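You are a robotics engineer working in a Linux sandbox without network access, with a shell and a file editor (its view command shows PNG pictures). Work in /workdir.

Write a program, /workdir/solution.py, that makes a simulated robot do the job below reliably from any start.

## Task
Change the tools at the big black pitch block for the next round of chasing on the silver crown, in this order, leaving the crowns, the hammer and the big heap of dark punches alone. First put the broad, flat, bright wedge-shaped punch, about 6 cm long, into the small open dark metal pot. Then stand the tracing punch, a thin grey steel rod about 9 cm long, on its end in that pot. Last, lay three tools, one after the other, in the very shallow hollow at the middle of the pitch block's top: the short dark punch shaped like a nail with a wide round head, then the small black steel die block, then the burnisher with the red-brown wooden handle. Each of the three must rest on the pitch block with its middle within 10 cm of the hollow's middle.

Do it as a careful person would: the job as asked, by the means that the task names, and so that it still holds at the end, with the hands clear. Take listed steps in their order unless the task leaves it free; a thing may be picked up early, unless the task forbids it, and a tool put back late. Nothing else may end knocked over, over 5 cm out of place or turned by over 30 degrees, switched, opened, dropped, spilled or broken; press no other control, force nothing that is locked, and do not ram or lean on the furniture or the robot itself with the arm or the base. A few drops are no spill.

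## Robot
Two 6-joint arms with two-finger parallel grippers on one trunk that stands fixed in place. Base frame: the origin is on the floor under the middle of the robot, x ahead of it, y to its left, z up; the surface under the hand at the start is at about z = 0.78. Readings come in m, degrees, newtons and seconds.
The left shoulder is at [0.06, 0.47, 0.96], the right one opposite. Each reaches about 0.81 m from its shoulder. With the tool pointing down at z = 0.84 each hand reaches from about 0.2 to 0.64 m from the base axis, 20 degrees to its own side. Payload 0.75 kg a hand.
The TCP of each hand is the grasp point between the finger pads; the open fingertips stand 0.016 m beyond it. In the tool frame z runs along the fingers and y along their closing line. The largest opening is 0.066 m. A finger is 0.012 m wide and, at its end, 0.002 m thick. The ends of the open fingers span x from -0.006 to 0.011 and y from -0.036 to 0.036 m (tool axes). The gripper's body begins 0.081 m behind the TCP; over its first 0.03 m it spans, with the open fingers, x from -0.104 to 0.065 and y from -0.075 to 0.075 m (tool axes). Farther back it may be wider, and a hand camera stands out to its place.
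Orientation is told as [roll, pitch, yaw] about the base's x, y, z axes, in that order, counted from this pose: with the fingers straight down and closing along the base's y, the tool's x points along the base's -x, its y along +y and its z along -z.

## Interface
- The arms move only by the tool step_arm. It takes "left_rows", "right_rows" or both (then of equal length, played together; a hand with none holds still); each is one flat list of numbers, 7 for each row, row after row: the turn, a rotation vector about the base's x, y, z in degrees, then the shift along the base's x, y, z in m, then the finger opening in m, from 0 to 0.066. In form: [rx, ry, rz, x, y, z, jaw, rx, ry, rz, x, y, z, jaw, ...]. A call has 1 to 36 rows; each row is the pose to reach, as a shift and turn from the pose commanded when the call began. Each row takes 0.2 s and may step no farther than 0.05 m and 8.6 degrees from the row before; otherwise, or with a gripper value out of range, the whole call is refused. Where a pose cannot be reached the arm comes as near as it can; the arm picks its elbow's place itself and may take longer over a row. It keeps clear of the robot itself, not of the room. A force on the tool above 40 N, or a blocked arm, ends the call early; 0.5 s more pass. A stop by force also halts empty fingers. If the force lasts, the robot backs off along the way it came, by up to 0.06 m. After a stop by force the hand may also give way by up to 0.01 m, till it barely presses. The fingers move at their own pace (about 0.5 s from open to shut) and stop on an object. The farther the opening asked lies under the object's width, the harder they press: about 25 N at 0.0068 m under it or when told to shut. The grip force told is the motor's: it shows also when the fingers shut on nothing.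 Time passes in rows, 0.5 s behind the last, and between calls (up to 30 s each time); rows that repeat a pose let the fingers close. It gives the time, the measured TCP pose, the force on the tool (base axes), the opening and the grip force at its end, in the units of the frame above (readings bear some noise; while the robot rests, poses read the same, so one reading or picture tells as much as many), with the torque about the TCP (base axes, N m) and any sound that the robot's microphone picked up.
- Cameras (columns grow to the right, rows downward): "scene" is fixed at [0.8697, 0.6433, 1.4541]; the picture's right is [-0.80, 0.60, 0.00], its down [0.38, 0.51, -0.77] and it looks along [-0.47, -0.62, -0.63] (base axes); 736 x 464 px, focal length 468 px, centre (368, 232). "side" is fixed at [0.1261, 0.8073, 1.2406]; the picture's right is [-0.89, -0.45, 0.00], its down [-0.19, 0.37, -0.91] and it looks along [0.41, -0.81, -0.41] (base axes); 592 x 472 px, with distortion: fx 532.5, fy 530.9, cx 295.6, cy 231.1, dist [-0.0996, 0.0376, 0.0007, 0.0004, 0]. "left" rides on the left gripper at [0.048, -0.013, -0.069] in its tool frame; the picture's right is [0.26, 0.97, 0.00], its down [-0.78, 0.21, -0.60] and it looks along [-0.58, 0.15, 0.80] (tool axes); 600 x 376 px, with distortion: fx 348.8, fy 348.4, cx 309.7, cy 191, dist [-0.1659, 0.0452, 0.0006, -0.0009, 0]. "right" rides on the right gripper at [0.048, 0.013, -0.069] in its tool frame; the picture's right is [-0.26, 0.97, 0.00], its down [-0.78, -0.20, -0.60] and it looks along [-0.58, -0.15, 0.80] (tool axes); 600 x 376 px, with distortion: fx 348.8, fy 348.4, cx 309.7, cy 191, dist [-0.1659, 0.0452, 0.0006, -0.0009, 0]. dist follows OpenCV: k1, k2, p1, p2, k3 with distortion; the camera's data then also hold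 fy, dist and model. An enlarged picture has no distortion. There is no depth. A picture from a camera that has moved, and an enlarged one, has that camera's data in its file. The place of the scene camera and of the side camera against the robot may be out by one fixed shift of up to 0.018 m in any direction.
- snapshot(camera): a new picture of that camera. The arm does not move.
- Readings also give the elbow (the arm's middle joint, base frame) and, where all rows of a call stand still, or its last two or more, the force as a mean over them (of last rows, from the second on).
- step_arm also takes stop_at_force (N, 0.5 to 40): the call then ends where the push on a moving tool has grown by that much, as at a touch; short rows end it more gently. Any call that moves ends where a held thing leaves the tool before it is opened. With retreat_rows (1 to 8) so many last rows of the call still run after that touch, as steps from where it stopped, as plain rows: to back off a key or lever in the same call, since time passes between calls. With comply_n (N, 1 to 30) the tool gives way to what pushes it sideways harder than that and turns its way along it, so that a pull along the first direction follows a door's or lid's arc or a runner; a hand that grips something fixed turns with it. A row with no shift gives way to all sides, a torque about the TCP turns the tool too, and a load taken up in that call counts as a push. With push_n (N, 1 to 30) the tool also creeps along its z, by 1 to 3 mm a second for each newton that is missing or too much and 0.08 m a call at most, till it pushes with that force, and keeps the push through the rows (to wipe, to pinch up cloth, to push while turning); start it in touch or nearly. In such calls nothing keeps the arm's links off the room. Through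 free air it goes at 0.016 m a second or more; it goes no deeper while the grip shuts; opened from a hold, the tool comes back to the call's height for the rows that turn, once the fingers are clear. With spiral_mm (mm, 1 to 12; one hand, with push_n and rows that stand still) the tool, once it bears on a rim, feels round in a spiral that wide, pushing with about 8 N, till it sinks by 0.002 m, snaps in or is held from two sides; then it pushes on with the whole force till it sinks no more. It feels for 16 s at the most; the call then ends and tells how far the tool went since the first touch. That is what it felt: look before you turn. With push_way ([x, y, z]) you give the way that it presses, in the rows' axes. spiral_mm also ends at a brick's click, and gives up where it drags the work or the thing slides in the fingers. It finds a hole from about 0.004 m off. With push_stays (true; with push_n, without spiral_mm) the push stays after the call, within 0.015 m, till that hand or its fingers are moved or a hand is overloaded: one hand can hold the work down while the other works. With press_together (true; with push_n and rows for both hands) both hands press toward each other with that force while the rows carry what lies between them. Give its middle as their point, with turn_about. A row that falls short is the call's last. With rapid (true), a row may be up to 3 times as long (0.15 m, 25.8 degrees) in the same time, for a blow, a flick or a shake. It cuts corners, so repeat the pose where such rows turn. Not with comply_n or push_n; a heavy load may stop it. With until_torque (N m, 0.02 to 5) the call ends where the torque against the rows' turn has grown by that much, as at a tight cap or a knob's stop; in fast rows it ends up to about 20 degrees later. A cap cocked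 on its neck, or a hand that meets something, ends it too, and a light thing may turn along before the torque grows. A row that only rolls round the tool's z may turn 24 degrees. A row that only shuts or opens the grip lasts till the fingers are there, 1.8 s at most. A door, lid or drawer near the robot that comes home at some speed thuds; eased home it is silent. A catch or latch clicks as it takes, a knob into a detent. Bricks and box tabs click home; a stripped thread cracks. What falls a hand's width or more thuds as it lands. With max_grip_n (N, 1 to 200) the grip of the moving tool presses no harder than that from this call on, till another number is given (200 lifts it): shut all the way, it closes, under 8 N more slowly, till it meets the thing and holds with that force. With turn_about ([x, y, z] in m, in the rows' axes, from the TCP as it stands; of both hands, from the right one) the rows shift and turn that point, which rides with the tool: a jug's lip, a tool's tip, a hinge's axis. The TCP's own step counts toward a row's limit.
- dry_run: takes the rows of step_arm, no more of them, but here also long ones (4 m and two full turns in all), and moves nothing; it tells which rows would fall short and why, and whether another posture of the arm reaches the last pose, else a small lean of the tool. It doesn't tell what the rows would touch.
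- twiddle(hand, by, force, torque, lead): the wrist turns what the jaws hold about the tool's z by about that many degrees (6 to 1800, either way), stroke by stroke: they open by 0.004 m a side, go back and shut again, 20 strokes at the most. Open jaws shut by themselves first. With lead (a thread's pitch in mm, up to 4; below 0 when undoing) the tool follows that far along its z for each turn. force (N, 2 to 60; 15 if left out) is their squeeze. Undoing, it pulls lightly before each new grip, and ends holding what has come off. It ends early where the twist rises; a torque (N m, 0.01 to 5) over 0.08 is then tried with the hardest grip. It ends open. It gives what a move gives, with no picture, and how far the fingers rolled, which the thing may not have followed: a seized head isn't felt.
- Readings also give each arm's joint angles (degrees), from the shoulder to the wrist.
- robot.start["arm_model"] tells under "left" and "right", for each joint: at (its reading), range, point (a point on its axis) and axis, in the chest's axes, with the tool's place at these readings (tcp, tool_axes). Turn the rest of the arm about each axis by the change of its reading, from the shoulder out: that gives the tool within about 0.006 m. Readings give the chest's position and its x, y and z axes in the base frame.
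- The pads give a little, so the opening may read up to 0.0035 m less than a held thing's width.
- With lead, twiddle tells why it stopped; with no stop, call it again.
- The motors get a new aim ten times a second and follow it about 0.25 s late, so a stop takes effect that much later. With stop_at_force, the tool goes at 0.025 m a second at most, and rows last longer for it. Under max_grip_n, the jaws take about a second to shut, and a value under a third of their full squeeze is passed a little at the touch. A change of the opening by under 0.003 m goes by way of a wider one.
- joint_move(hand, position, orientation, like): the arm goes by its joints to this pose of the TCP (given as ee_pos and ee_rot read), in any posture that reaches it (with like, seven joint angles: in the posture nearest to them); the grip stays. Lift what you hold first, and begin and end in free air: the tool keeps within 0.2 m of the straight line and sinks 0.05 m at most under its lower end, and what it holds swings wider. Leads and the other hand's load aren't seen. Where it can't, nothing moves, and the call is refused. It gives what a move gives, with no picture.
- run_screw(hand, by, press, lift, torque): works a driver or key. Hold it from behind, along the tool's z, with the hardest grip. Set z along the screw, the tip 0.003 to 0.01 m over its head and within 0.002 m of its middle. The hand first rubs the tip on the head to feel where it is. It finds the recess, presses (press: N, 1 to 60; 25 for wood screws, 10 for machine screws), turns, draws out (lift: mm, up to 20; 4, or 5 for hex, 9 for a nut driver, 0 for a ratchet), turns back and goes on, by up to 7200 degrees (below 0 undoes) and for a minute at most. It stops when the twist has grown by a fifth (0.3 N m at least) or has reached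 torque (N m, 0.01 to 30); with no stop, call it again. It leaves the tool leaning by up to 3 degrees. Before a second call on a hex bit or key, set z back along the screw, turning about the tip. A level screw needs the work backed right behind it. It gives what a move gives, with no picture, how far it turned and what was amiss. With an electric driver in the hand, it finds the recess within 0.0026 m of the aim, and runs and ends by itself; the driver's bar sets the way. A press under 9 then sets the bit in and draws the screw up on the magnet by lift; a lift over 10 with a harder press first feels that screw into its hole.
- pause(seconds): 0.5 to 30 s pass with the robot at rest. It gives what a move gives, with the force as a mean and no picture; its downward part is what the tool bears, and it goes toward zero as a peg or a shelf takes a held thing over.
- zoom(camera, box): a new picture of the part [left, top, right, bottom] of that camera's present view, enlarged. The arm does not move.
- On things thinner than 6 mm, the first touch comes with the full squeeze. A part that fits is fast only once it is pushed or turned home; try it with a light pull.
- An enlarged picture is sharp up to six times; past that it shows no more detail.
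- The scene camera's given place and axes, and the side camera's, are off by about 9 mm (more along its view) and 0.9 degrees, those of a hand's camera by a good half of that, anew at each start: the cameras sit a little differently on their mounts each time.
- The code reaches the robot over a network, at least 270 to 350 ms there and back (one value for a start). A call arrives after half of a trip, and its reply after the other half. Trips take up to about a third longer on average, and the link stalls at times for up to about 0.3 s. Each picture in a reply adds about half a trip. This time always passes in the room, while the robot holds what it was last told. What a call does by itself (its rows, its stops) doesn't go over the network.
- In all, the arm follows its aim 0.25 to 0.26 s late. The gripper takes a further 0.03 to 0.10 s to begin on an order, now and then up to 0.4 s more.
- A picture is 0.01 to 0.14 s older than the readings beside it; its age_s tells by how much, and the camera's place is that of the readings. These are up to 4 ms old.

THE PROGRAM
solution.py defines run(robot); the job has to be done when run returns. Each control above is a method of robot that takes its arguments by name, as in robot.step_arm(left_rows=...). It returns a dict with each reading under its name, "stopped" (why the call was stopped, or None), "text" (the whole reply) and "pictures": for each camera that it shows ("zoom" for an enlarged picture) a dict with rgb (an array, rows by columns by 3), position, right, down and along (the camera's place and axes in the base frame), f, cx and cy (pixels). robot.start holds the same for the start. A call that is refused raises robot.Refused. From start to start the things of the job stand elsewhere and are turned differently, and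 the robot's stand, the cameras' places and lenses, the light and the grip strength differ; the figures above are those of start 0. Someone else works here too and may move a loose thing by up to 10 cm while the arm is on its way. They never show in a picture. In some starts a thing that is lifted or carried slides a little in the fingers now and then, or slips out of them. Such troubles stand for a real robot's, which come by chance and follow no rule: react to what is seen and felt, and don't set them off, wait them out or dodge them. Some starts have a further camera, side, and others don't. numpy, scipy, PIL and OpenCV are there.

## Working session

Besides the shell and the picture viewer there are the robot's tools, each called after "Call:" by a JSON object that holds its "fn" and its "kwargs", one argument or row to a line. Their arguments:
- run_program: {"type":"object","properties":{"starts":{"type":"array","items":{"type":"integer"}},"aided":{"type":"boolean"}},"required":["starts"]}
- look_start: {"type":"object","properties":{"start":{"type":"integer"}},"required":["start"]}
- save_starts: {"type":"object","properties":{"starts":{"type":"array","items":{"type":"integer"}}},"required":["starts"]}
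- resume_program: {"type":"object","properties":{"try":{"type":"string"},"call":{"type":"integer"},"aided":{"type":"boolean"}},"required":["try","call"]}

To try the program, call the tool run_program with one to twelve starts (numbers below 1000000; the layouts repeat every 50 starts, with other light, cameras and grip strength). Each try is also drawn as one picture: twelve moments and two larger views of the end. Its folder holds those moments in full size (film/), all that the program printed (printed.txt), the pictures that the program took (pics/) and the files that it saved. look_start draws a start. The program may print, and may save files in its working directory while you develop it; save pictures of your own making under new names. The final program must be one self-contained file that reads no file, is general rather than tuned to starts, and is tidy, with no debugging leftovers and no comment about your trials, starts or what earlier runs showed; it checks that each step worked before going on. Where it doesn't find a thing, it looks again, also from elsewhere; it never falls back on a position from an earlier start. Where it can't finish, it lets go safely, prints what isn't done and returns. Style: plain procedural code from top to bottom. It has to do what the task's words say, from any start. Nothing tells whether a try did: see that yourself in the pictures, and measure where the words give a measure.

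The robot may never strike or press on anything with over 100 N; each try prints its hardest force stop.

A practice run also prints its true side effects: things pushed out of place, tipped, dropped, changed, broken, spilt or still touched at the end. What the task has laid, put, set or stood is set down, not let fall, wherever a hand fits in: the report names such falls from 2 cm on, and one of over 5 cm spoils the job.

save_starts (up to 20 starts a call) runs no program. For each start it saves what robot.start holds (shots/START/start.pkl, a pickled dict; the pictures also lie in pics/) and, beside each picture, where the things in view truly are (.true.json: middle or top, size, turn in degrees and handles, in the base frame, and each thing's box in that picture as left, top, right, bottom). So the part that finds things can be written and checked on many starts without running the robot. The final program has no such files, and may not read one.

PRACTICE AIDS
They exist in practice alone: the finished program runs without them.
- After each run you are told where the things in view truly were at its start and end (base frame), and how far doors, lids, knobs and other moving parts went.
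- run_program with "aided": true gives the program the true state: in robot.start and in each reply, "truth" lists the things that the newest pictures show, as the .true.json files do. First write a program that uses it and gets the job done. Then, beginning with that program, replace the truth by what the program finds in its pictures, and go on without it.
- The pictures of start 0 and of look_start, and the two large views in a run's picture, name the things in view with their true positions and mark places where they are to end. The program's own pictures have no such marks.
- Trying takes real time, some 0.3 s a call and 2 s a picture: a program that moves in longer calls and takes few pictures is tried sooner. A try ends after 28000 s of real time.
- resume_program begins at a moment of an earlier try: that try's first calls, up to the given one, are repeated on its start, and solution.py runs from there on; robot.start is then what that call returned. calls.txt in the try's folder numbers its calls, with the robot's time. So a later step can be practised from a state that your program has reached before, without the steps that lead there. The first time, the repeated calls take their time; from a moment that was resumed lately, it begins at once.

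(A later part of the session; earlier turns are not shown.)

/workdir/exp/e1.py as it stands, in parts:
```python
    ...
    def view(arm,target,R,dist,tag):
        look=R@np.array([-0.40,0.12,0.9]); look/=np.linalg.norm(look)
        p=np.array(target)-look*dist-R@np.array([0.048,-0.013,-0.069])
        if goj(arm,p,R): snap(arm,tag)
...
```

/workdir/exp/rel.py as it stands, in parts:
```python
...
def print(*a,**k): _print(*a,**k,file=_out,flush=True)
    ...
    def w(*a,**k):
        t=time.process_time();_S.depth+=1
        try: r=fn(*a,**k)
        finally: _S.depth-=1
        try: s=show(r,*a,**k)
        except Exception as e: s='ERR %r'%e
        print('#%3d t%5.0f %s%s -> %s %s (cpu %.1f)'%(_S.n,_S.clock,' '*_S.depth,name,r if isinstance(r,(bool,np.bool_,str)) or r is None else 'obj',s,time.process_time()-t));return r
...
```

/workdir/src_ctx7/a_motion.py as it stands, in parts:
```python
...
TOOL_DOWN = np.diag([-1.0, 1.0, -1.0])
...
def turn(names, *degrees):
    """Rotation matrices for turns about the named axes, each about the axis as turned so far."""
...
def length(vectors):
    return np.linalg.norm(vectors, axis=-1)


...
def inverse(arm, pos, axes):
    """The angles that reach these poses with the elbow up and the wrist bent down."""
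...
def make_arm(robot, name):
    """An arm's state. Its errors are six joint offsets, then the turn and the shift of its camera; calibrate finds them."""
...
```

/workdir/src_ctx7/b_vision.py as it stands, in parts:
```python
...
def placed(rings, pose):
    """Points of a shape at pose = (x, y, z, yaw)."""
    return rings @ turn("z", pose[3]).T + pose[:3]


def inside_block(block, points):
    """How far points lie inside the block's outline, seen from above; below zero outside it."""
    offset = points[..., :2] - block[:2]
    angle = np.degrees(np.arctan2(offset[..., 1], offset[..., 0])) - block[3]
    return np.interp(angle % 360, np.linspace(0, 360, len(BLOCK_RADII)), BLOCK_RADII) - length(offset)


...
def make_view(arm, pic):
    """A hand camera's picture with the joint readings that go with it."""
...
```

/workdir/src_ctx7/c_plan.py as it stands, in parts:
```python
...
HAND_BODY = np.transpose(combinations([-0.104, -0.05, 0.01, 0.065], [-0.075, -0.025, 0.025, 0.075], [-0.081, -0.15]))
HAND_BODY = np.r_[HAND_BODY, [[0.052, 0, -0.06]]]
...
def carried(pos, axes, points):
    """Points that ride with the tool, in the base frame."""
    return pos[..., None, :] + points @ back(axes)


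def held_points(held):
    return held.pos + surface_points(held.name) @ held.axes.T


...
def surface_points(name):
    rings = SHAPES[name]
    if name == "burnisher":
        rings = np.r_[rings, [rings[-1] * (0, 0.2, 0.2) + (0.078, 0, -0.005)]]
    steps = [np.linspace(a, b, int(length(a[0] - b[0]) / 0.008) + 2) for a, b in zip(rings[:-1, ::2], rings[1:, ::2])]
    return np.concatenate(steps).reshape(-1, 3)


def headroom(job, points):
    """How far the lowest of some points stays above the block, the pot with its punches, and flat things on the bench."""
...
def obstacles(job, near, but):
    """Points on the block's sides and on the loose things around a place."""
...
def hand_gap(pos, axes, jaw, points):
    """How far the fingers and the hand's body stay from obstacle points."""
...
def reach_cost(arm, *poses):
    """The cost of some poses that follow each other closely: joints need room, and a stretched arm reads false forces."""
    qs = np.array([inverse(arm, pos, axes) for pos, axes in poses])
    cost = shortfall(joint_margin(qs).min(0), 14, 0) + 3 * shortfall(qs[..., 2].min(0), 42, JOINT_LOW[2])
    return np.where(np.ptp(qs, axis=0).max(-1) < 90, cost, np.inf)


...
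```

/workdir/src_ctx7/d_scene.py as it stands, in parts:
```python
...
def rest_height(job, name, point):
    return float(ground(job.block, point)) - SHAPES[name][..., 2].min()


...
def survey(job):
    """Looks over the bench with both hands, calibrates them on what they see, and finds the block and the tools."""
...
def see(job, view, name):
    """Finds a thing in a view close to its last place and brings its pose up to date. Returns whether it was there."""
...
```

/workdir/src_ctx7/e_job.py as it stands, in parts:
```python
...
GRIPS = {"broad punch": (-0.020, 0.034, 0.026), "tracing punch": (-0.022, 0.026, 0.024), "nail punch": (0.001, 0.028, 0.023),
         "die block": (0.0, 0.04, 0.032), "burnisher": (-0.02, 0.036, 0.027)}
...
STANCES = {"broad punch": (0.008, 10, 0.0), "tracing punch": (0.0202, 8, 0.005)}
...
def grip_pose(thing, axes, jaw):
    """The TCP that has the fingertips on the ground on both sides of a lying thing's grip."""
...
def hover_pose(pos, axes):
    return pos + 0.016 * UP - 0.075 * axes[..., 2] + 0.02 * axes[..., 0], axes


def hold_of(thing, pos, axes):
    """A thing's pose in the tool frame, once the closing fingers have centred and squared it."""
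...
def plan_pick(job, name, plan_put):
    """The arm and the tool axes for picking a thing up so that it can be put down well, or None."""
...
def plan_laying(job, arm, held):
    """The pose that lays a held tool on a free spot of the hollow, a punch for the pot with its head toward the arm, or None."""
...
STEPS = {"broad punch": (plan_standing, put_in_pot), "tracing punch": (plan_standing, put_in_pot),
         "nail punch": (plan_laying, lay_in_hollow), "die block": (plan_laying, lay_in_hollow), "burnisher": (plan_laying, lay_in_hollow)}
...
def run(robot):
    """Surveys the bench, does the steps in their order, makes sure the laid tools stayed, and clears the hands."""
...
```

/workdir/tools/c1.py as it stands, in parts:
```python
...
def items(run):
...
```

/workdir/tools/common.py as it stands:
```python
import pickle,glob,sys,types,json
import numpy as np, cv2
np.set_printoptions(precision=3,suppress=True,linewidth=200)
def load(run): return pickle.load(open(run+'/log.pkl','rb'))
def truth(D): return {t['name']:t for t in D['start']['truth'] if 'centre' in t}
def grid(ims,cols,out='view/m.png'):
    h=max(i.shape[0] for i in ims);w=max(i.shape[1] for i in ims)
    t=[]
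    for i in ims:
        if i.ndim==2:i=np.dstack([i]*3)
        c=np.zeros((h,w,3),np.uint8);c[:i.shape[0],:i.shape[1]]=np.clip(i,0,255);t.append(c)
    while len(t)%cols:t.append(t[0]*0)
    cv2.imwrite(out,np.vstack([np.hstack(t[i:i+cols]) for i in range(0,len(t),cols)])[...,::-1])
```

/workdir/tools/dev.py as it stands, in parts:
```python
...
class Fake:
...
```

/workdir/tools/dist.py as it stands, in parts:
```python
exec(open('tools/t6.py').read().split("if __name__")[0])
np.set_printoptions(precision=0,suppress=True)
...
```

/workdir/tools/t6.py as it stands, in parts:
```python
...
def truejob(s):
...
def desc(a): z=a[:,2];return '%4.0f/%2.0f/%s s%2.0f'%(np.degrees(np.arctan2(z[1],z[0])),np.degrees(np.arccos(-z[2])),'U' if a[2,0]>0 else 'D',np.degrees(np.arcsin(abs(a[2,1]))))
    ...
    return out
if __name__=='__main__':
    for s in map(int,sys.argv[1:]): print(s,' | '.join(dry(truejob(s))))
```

Call:
{"fn": "run_program", "kwargs": {
  "starts": [46,47],
  "aided": true
}}

```text
start 46: the program ran to its end; ended at 433 s after 223 calls; force stops 0; side effects: none; picture: runs/053_start46/film.png
truly, at the start (base frame, m): broad punch middle [0.43, 0.03, 0.854], turned -90.0 degrees; punch pot middle [0.521, 0.357, 0.807], turned -127.0 degrees; tracing punch middle [0.39, -0.09, 0.854], turned -90.0 degrees; punch pot top [0.521, 0.357, 0.784], turned -127.0 degrees; doming punch middle [0.353, 0.362, 0.785], turned -85.0 degrees; pitch block hollow top [0.505, -0.028, 0.842], turned 90.0 degrees; steel die block middle [0.313, 0.377, 0.788], turned 73.0 degrees; burnisher middle [0.488, -0.547, 0.788], turned -142.0 degrees; pitch block middle [0.468, -0.027, 0.819], turned 90.0 degrees; silver offcut middle [0.494, 0.005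, 0.843], turned 90.0 degrees
truly, at the end (base frame, m): broad punch middle [0.52, 0.345, 0.812], turned 80.0 degrees; punch pot middle [0.522, 0.359, 0.807], turned -127.0 degrees; tracing punch middle [0.524, 0.382, 0.823], turned -94.0 degrees; punch pot top [0.522, 0.359, 0.784], turned -127.0 degrees; doming punch middle [0.507, -0.039, 0.847], turned 135.0 degrees; pitch block hollow top [0.505, -0.028, 0.842], turned 90.0 degrees; steel die block middle [0.515, 0.04, 0.85], turned 136.0 degrees; burnisher middle [0.503, -0.088, 0.862], turned 15.0 degrees; scale middle [0.63, 0.54, 0.789], turned -90.0 degrees
truly, parts that move: far left upper drawer slides from 0 (shut) to 340 (open) mm: 0 at the start, 0 to 0 on the way, 0 at the end; scale tare button slides from 0 (shut) to 2 (open) mm: -0 at the start, -0 to -0 on the way, -0 at the end

start 47: the program ran to its end; ended at 374 s after 186 calls; force stops 0; side effects: none; picture: runs/053_start47/film.png
truly, at the start (base frame, m): broad punch middle [0.53, 0.13, 0.854], turned -90.0 degrees; punch pot middle [0.784, 0.406, 0.807], turned 140.0 degrees; tracing punch middle [0.49, 0.01, 0.854], turned -90.0 degrees; punch pot top [0.784, 0.406, 0.784], turned 140.0 degrees; doming punch middle [0.573, 0.426, 0.785], turned 22.0 degrees; pitch block hollow top [0.605, 0.072, 0.842], turned 90.0 degrees; steel die block middle [0.45, 0.409, 0.788], turned 59.0 degrees; burnisher middle [0.77, -0.276, 0.788], turned 4.0 degrees; pitch block middle [0.568, 0.073, 0.819], turned 90.0 degrees; middle left upper drawer middle [0.527, -0.125, 0.637], slid to 0.0 (shut 0.0, open 0.34)
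truly, at the end (base frame, m): broad punch middle [0.793, 0.406, 0.812], turned 167.0 degrees; punch pot middle [0.779, 0.407, 0.807], turned 137.0 degrees; tracing punch middle [0.758, 0.419, 0.824], turned -30.0 degrees; punch pot top [0.779, 0.407, 0.784], turned 137.0 degrees; doming punch middle [0.577, 0.078, 0.847], turned 120.0 degrees; pitch block hollow top [0.605, 0.072, 0.842], turned 90.0 degrees; steel die block middle [0.616, 0.136, 0.85], turned 151.0 degrees; burnisher middle [0.77, -0.276, 0.788], turned 4.0 degrees; scale tare button middle [0.644, 0.585, 0.799], slid to -0.0 (shut 0.0, open 0.002)
truly, parts that move: middle left upper drawer slides from 0 (shut) to 340 (open) mm: 0 at the start, 0 to 0 on the way, 0 at the end; scale tare button slides from 0 (shut) to 2 (open) mm: -0 at the start, -0 to -0 on the way, -0 at the end; far left upper drawer slides from 0 (shut) to 340 (open) mm: 0 at the start, 0 to 0 on the way, 0 at the end
```

```bash
cd /workdir && head -9 runs/053_start46/trace.txt | cut -c1-230; grep -n "nail" runs/053_start46/trace.txt | cut -c1-220 | head -8; echo; head -9 runs/053_start47/trace.txt | cut -c1-230; tail -12 runs/053_start47/trace.txt | cut -c1-230; ls runs/050_start46/pics | tr '\n' ' '; cat runs/050_start46/pics/137_left.json
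```

```text
# 42 t   88 survey -> None 
      burnisher [ 484.  -551.2  787.4 -142.1] sc 0.92 0.92 0.91 | true [ 488. -547.  788.] y-142 t3 #42
      pot [524.  352.7 834.8  97.2] sc 0.75 0.65 0.59 | true [521. 357. 807.] y-127 t0 #42
      nail punch [356.6 357.8 785.4 -86. ] sc 0.86 0.84 0.83 | true [353. 362. 785.] y-85 t12 #42
      die block [317.6 371.8 787.9 -12.2] sc 0.86 0.85 | true [313. 377. 788.] y73 t0 #42
      broad punch [432.6  26.3 855.2 -89.5] sc 0.83 0.83 0.78 | true [430.  30. 854.] y-90 t2 #42
      tracing punch [392.5 -92.  853.3 -89.7] sc 0.83 0.79 0.77 | true [390. -90. 854.] y-90 t2 #42
      block [508.1 -34.3   0.   -0.8] specks 16 errors [ 1.   0.2 -0.2 -4.5 -0.8  2.1 -0.4 -0.   0.1  0.2  0.  -0.8] [ 0.2 -0.  -0.1 -1.6  0.2  0.   0.2  0.4  0.   0.3 -0.1  0.4] (cpu 55.5)
# 42 t   88 plan_pick -> obj broad punch left cost 1.2 tilt 30 head -89 y.z 0.00 x.z -0.50 (cpu 0.1)
4:      nail punch [356.6 357.8 785.4 -86. ] sc 0.86 0.84 0.83 | true [353. 362. 785.] y-85 t12 #42
45:#115 t  234 plan_pick -> obj nail punch left cost 0.7 tilt 36 head 94 y.z 0.00 x.z -0.59 (cpu 0.5)
46:#117 t  238 see -> True nail punch [358.8 357.6 785.3 -84.6] sc 0.84 0.83 0.83 | true [353. 362. 785.] y-85 t12 #117 (cpu 0.4)
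47:#117 t  238 plan_pick -> obj nail punch left cost 0.7 tilt 36 head 95 y.z 0.00 x.z -0.59 (cpu 0.5)
48:#119 t  245  lies_still -> True nail punch [358.8 357.6 785.3 -84.6] sc 0.84 0.83 0.83 | true [353. 362. 785.] y-85 t12 #119 (cpu 0.2)
50:   INHAND nail punch #129 [-2.8  4.5 19.3] believed [ 1.7 -0.  15.9] w 6.9 
51:#129 t  260 grasp -> True nail punch w 6.9 held [354.1 358.9 824. ] y-84 t0 | true [349. 364. 824.] y-85 t12 #129 (cpu 0.3)
52:   INHAND nail punch #130 [ 6.2  2.2 11.1] believed [ 1.7 -0.  15.9] w 6.9 SLID

# 42 t   88 survey -> None 
      burnisher [ 780.9 -278.9  787.5    2.9] sc 0.91 0.89 | true [ 770. -276.  788.] y4 t3 #42
      pot [799.3 403.6 834.4 108.1] sc 0.77 | true [784. 406. 807.] y140 t0 #42
      nail punch [582.1 424.  785.2  22. ] sc 0.88 0.88 0.85 | true [573. 426. 785.] y22 t12 #42
      die block [459.2 407.5 788.  149.8] sc 0.90 0.87 0.86 | true [450. 409. 788.] y59 t0 #42
      broad punch [539.7 129.4 855.1 -89.6] sc 0.82 0.81 0.78 | true [530. 130. 854.] y-90 t2 #42
      tracing punch [498.2   8.8 854.7 -90.3] sc 0.76 0.73 0.72 | true [490.  10. 854.] y-90 t2 #42
      block [610.9  68.1   0.   -0.9] specks 15 errors [-1.6  0.2 -0.3  4.1 -1.7 -2.3 -0.1  0.2 -0.1  0.4 -0.  -0.4] [-0.   0.3  0.1 -0.8 -0.9  0.8  0.   0.3  0.1  0.2 -0.   0.1] (cpu 59.5)
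# 42 t   88 plan_pick -> obj broad punch left cost 6.0 tilt 26 head -68 y.z 0.17 x.z -0.40 (cpu 0.2)
   INHAND die block #163 [ 8.  -4.4 10.1] believed [ 1.6 -0.  12.2] w 18.4 SLID
#163 t  332  carry -> True aim [618.  140.3 912.3] miss [-2.1 -1.5 -2.6] w 18.4 held [619.9 136.4 898.4] y150 t-0 | true [612. 136. 897.] y151 t1 #163 (cpu 0.0)
#178 t  350  feel_down -> True aim [618.  140.3 862.3] miss [ 2.5 -2.2  0.3] tilt 30 head -30 y.z -0.00 x.z -0.50 held [624.6 135.6 851.3] y150 t1 | true [616. 135. 850.] y151 t2 #178 (cpu 0.1)
#180 t  354  let_go -> None  (cpu 0.0)
#182 t  358  see -> True die block [624.5 134.  850.4 151.3] sc 0.89 | true [616. 136. 850.] y151 t4 #182 (cpu 1.1)
#182 t  358 lay_in_hollow -> True  (cpu 1.2)
#182 t  358 plan_pick -> None ERR AttributeError("'NoneType' object has no attribute 'arm'") (cpu 0.0)
#185 t  368 see -> True burnisher [ 778.  -277.3  787.5    3. ] sc 0.91 0.89 0.90 | true [ 770. -276.  788.] y4 t3 #185 (cpu 1.4)
#185 t  368 plan_pick -> None ERR AttributeError("'NoneType' object has no attribute 'arm'") (cpu 0.0)
Not done: burnisher
FINAL pot | true [779. 407. 807.] y137 t0 #186 ; broad | true [793. 406. 812.] y167 t63 #186 ; traci | true [758. 419. 824.] y-30 t98 #186 ; nail  | true [577.  78. 847.] y120 t12 #186 ; die b | true [616. 136. 850.] y151 t4 #186 
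END clock 374.1 calls 186 cpu 73
000_left.json 000_left.png 000_right.json 000_right.png 000_scene.json 000_scene.png 000_side.json 000_side.png 006_right.json 006_right.png 008_right.json 008_right.png 011_right.json 011_right.png 013_right.json 013_right.png 017_right.json 017_right.png 020_right.json 020_right.png 022_right.json 022_right.png 025_right.json 025_right.png 027_right.json 027_right.png 032_left.json 032_left.png 034_left.json 034_left.png 037_left.json 037_left.png 039_left.json 039_left.png 043_left.json 043_left.png 046_left.json 046_left.png 048_left.json 048_left.png 051_left.json 051_left.png 053_left.json 053_left.png 057_left.json 057_left.png 059_left.json 059_left.png 077_left.json 077_left.png 090_left.json 090_left.png 096_left.json 096_left.png 099_left.json 099_left.png 101_left.json 101_left.png 117_left.json 117_left.png 129_left.json 129_left.png 135_left.json 135_left.png 137_left.json 137_left.png {"position": [0.3386, 0.364, 0.9662], "right": [-0.9273, -0.3737, -0.0199], "down": [-0.3729, 0.918, 0.1349], "along": [-0.0322, 0.1324, -0.9906], "f": 348.8, "cx": 309.7, "cy": 191.0, "fy": 348.4, "dist": [-0.1659, 0.0452, 0.0006, -0.0009, 0], "model": "radial", "age_s": 0.041}
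```

```bash
cd /workdir && cat > tools/replay.py <<'E'
"""replays the pictures of a clean run through the survey: python tools/replay.py runs/050_start46"""
exec(open('tools/t6.py').read().split("if __name__")[0])
import os,re
np.set_printoptions(precision=1,suppress=True)
def pics_of(run):
    out=[]
    for f in sorted(glob.glob(run+'/pics/*.json')):
        n,cam=os.path.basename(f)[:-5].split('_')
        if cam in('left','right') and int(n)>0:
            p=json.load(open(f));p={k:np.array(v) if isinstance(v,list) else v for k,v in p.items()}
            p['rgb']=cv2.imread(f[:-4]+'png')[...,::-1].copy();out.append((int(n),cam,p))
    return out
def replay(run):
    s=int(run.split('start')[1]);d=pickle.load(open(f'shots/{s%50}/start.pkl','rb'));P=pics_of(run)
    rb=Fake(d);job=SimpleNamespace(arms=[make_arm(rb,'left'),make_arm(rb,'right')],block=None,things={},records=[],potted={},lost_at={},taken_from=None,specks=np.zeros((0,3)))
    it=iter(P)
    def la(job,arm,*a):
        n,cam,p=next(it);assert cam==arm.name;v=make_view(arm,p);v.tag=n;return v
    globals()['look_at']=la
    survey(job)
    return job,list(it),truejob(s%50)
def show(job,tj):
    for n,t in job.things.items(): print('  ',n,t.pose*[1000,1000,1000,1],'true',tj.things[n].pose*[1000,1000,1000,1],[(s.view.tag,round(s.score,2)) for s in t.sightings])
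    print('   block',job.block*[1000,1000,1000,1],tj.block*1000,len(job.specks))
if __name__=='__main__':
    job,rest,tj=replay(sys.argv[1]);show(job,tj)
    n,cam,p=rest[-1];v=make_view(job.arms[cam=='right'],p);v.tag=n
    name=sys.argv[2]
    for k in('broad punch','tracing punch'): job.things.pop(k)
    print(plan_pick(job,name,plan_laying) is not None, see(job,v,name));show(job,tj);print(plan_pick(job,name,plan_laying) is not None)
E
python tools/replay.py runs/050_start46 "nail punch"
```

```text
   burnisher [ 484.6 -551.2  787.4 -142.2] true [ 488. -547.  788. -142.] [(17, np.float64(0.92)), (8, np.float64(0.91)), (13, np.float64(0.91))]
   pot [524.1 352.1 834.8  26.8] true [ 521.  357.  835. -127.] [(39, np.float64(0.77)), (32, np.float64(0.76)), (37, np.float64(0.67)), (46, np.float64(0.59))]
   nail punch [356.6 358.7 785.2 -85.6] true [353. 362. 785. -85.] [(32, np.float64(0.88)), (46, np.float64(0.84)), (39, np.float64(0.83))]
   die block [ 355.2  362.3  788.4 -102.6] true [313. 377. 788.  73.] [(46, np.float64(0.86)), (39, np.float64(0.85)), (32, np.float64(0.62))]
   broad punch [432.4  26.1 855.3 -89.2] true [430.  30. 854. -90.] [(51, np.float64(0.87)), (53, np.float64(0.86)), (25, np.float64(0.86)), (48, np.float64(0.83)), (27, np.float64(0.83)), (22, np.float64(0.77))]
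   tracing punch [392.1 -92.7 853.7 -90. ] true [390. -90. 854. -90.] [(53, np.float64(0.87)), (25, np.float64(0.84)), (22, np.float64(0.79)), (48, np.float64(0.76))]
   block [508.  -33.6   0.   -0.2] [505. -28.   0.   0.] 17
False True
   burnisher [ 484.5 -551.2  787.4 -142.2] true [ 488. -547.  788. -142.] [(17, np.float64(0.92)), (8, np.float64(0.91)), (13, np.float64(0.91))]
   pot [524.2 352.  834.9  26.9] true [ 521.  357.  835. -127.] [(39, np.float64(0.77)), (32, np.float64(0.76)), (37, np.float64(0.67)), (46, np.float64(0.59))]
   nail punch [356.  358.1 785.2 -84. ] true [353. 362. 785. -85.] [(32, np.float64(0.88)), (46, np.float64(0.84)), (39, np.float64(0.83)), (137, np.float64(0.86))]
   die block [ 355.2  361.9  788.4 -102.5] true [313. 377. 788.  73.] [(46, np.float64(0.86)), (39, np.float64(0.85)), (32, np.float64(0.62))]
   block [508.  -33.6   0.   -0.2] [505. -28.   0.   0.] 17
False
```

View /workdir/runs/050_start46/pics/137_left.png

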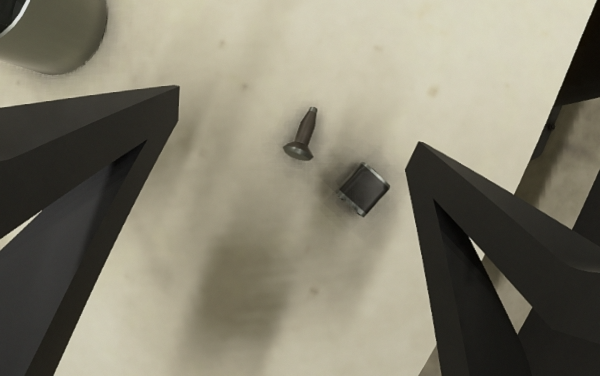

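```bash
cd /workdir; cat > tools/t11.py <<'E'
exec(open('tools/t6.py').read().split("if __name__")[0])
np.set_printoptions(precision=2,suppress=True)
job=truejob(47)
for k in('broad punch','tracing punch'): job.things.pop(k)
job.things['nail punch'].pose=np.array([.585,.076,.847,120]);job.things['die block'].pose=np.array([.6245,.134,.850,151]);job.block=np.array([.611,.068,0,-.9])
th=job.things['burnisher'];th.pose=np.array([.778,-.2773,.7875,3]);arm=job.arms[1];print(arm.links,arm.shoulder)
for tilt in range(30,70,6):
    axes=turn('zxyz',3,0,-tilt,0)@TOOL_DOWN;jaw=.036;pos=grip_pose(th,axes,jaw);pts=obstacles(job,th.pose[:3],'burnisher')
    put=plan_laying(job,arm,hold_of(th,pos,axes))
    print(tilt,inverse(arm,pos,axes),inverse(arm,*hover_pose(pos,axes))[2].round(),'reach %.1f'%reach_cost(arm,(pos,axes),hover_pose(pos,axes)),'gap %.3f'%hand_gap(pos,axes,jaw,pts),'head %.3f'%headroom(job,carried(pos,axes,HAND_BODY)),put and (round(put.cost,1),desc(put.axes)))
E
python tools/t11.py; python - <<'E'
import pickle
d=pickle.load(open('/workdir/shots/47/start.pkl','rb'));print(d['arm_model']['right']['range'])
E
```

```text
[0.31 0.3  0.2 ] [ 0.06 -0.47  0.96]
30 [17.37  0.98  0.   -8.08 62.   16.32] 36.0 reach inf gap 0.063 head 0.022 (np.float64(3.1), '  45/30/D s 0')
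36 [ 17.81  -0.09   0.   -10.53  55.28  18.11] 49.0 reach inf gap 0.056 head 0.013 (np.float64(0.9), '  45/36/D s 0')
42 [ 18.24  11.81  26.71 -17.67  35.41  25.99] 58.0 reach inf gap 0.050 head 0.005 (np.float64(0.5), '  45/42/D s 0')
48 [ 18.65  15.21  36.76 -29.15  24.3   37.56] 66.0 reach 0.7 gap 0.045 head -0.004 None
54 [ 19.03  16.72  43.47 -51.95  16.48  60.36] 72.0 reach 0.9 gap 0.042 head -0.013 None
60 [ 19.37  16.97  48.04 -90.14  14.13  98.5 ] 76.0 reach 1.0 gap 0.042 head -0.023 None
66 [  19.65   16.19   50.85 -121.95   17.97  130.19] 78.0 reach inf gap 0.042 head -0.035 None
[[-175.0, 175.0], [-104.0, 70.0], [0.0, 0.0], [2.0, 178.0], [-175.0, 175.0], [-105.0, 126.0], [-175.0, 175.0]]
```

```bash
cd /workdir && cat > tools/stress.py <<'E'
"""planner stress: python tools/stress.py belief|moved [names]"""
exec(open('tools/t6.py').read().split("if __name__")[0])
import multiprocessing as mp,inspect
np.set_printoptions(precision=0,suppress=True)
def moved(job,name,rng):
    th=job.things[name];was=inside_block(job.block,th.pose[:3])>0
    for _ in range(500):
        p=th.pose.copy();p[:3]+=rng.uniform(.04,.1)*turn('z',rng.uniform(0,360))[:,0];p[3]+=rng.uniform(-30,30)
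        pts=placed(surface_points(name),p);ins=inside_block(job.block,pts)
        if (ins.min()<.05 if was else ins.max()>-.012) or pts[:,0].min()<job.block[0]-.275: continue
        if name!='burnisher' and pts[:,1].max()>job.block[1]+.49: continue
        o=np.concatenate([placed(surface_points(n),t.pose) for n,t in job.things.items() if n!=name])
        if cKDTree(o[:,:2]).query(pts[:,:2])[0].min()<.015 or (name!='pot' and length(p[:2]-job.things['pot'].pose[:2])<.05): continue
        if was: p[2]=rest_height(job,name,p[:3])
        th.pose=p;return
def hold(th,p):
    if hasattr(p,'along'):
        return hold_of(th,p.along,grip_pose(th,p.along,p.axes),p.axes)
    return hold_of(th,grip_pose(th,p.axes,GRIPS[th.name][1]),p.axes)
def one(a):
    s,name,k=a;job=truejob(s);rng=np.random.default_rng(s*100+k*7+len(name));out=[]
    shift=np.array([[.012,0],[-.01,0],[.006,.009],[.006,-.009]])[k%4] if name=='belief' else rng.normal(0,.004,2)
    if name!='belief': moved(job,name,rng)
    for t in job.things.values(): t.pose[:2]+=shift+rng.normal(0,.002,2)
    job.block[:2]+=shift+rng.normal(0,.003,2);job.specks[:,:2]+=shift
    pose={n:t.pose*[1000,1000,1000,1] for n,t in job.things.items()}
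    for n,(pp,_) in STEPS.items():
        p=plan_pick(job,n,pp)
        if not p and n in STANCES:
            q=plan_pick(job,n,plan_laying)
            if q:
                th=job.things[n];h=hold(th,q);put=plan_laying(job,q.arm,h);w=put.axes@h.axes[:,0]
                th.pose=np.r_[put.pos+put.axes@h.pos,np.degrees(np.arctan2(w[1],w[0]))];p=plan_pick(job,n,pp);out.append(n[:4]+' relaid')
        if not p: out.append('%s NONE %s'%(n[:4],pose[n]));job.things.pop(n);continue
        if p.cost>9: out.append('%s %.0f'%(n[:4],p.cost))
        th=job.things.pop(n);h=hold(th,p);put=pp(job,p.arm,h)
        if pp is plan_standing: job.potted[n]=SimpleNamespace(way=put.way,points=carried(put.pos,put.axes,held_points(h))-job.things['pot'].pose[:3])
        else:
            m=put.pos+put.axes@h.pos;w=put.axes@h.axes[:,0];job.things[n]=SimpleNamespace(name=n,pose=np.r_[m,np.degrees(np.arctan2(w[1],w[0]))])
    return '%d/%d %s %s: %s'%(s,k,name,pose.get(name,''),' | '.join(out)) if out else None
if __name__=='__main__':
    reps=int(sys.argv[1]);jobs=[(s,n,k) for n in sys.argv[2:] for s in range(50) for k in range(reps)]
    with mp.Pool(2) as P:
        for o in P.imap(one,jobs):
            if o: print(o,flush=True)
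    print(len(jobs))
E
export OMP_NUM_THREADS=1 OPENBLAS_NUM_THREADS=1; time python tools/stress.py 4 belief
```

```text
41/0 belief : burn NONE [ 616. -310.  788.  118.]
41/2 belief : burn NONE [ 610. -296.  788.  118.]
42/0 belief : burn 11
42/2 belief : burn 12
200
real	2m56.573s
user	5m46.081s
sys	0m2.298s
```

```bash
cd /workdir && ls runs/050_start42/pics | tail -8; python - <<'E'
import sys;sys.path.insert(0,'tools')
from common import *
f=sorted(glob.glob('runs/050_start42/pics/*.png'))[-3:]
e=cv2.imread(sorted(glob.glob('runs/050_start42/film/*.png'))[-1])[...,::-1]
grid([cv2.imread(x)[...,::-1]*1.6 for x in f]+[e],2,'view/s42.png');print(f,e.shape)
E
```

```text
218_right.json
218_right.png
251_left.json
251_left.png
253_left.json
253_left.png
255_left.json
255_left.png
['runs/050_start42/pics/251_left.png', 'runs/050_start42/pics/253_left.png', 'runs/050_start42/pics/255_left.png'] (400, 640, 3)
```

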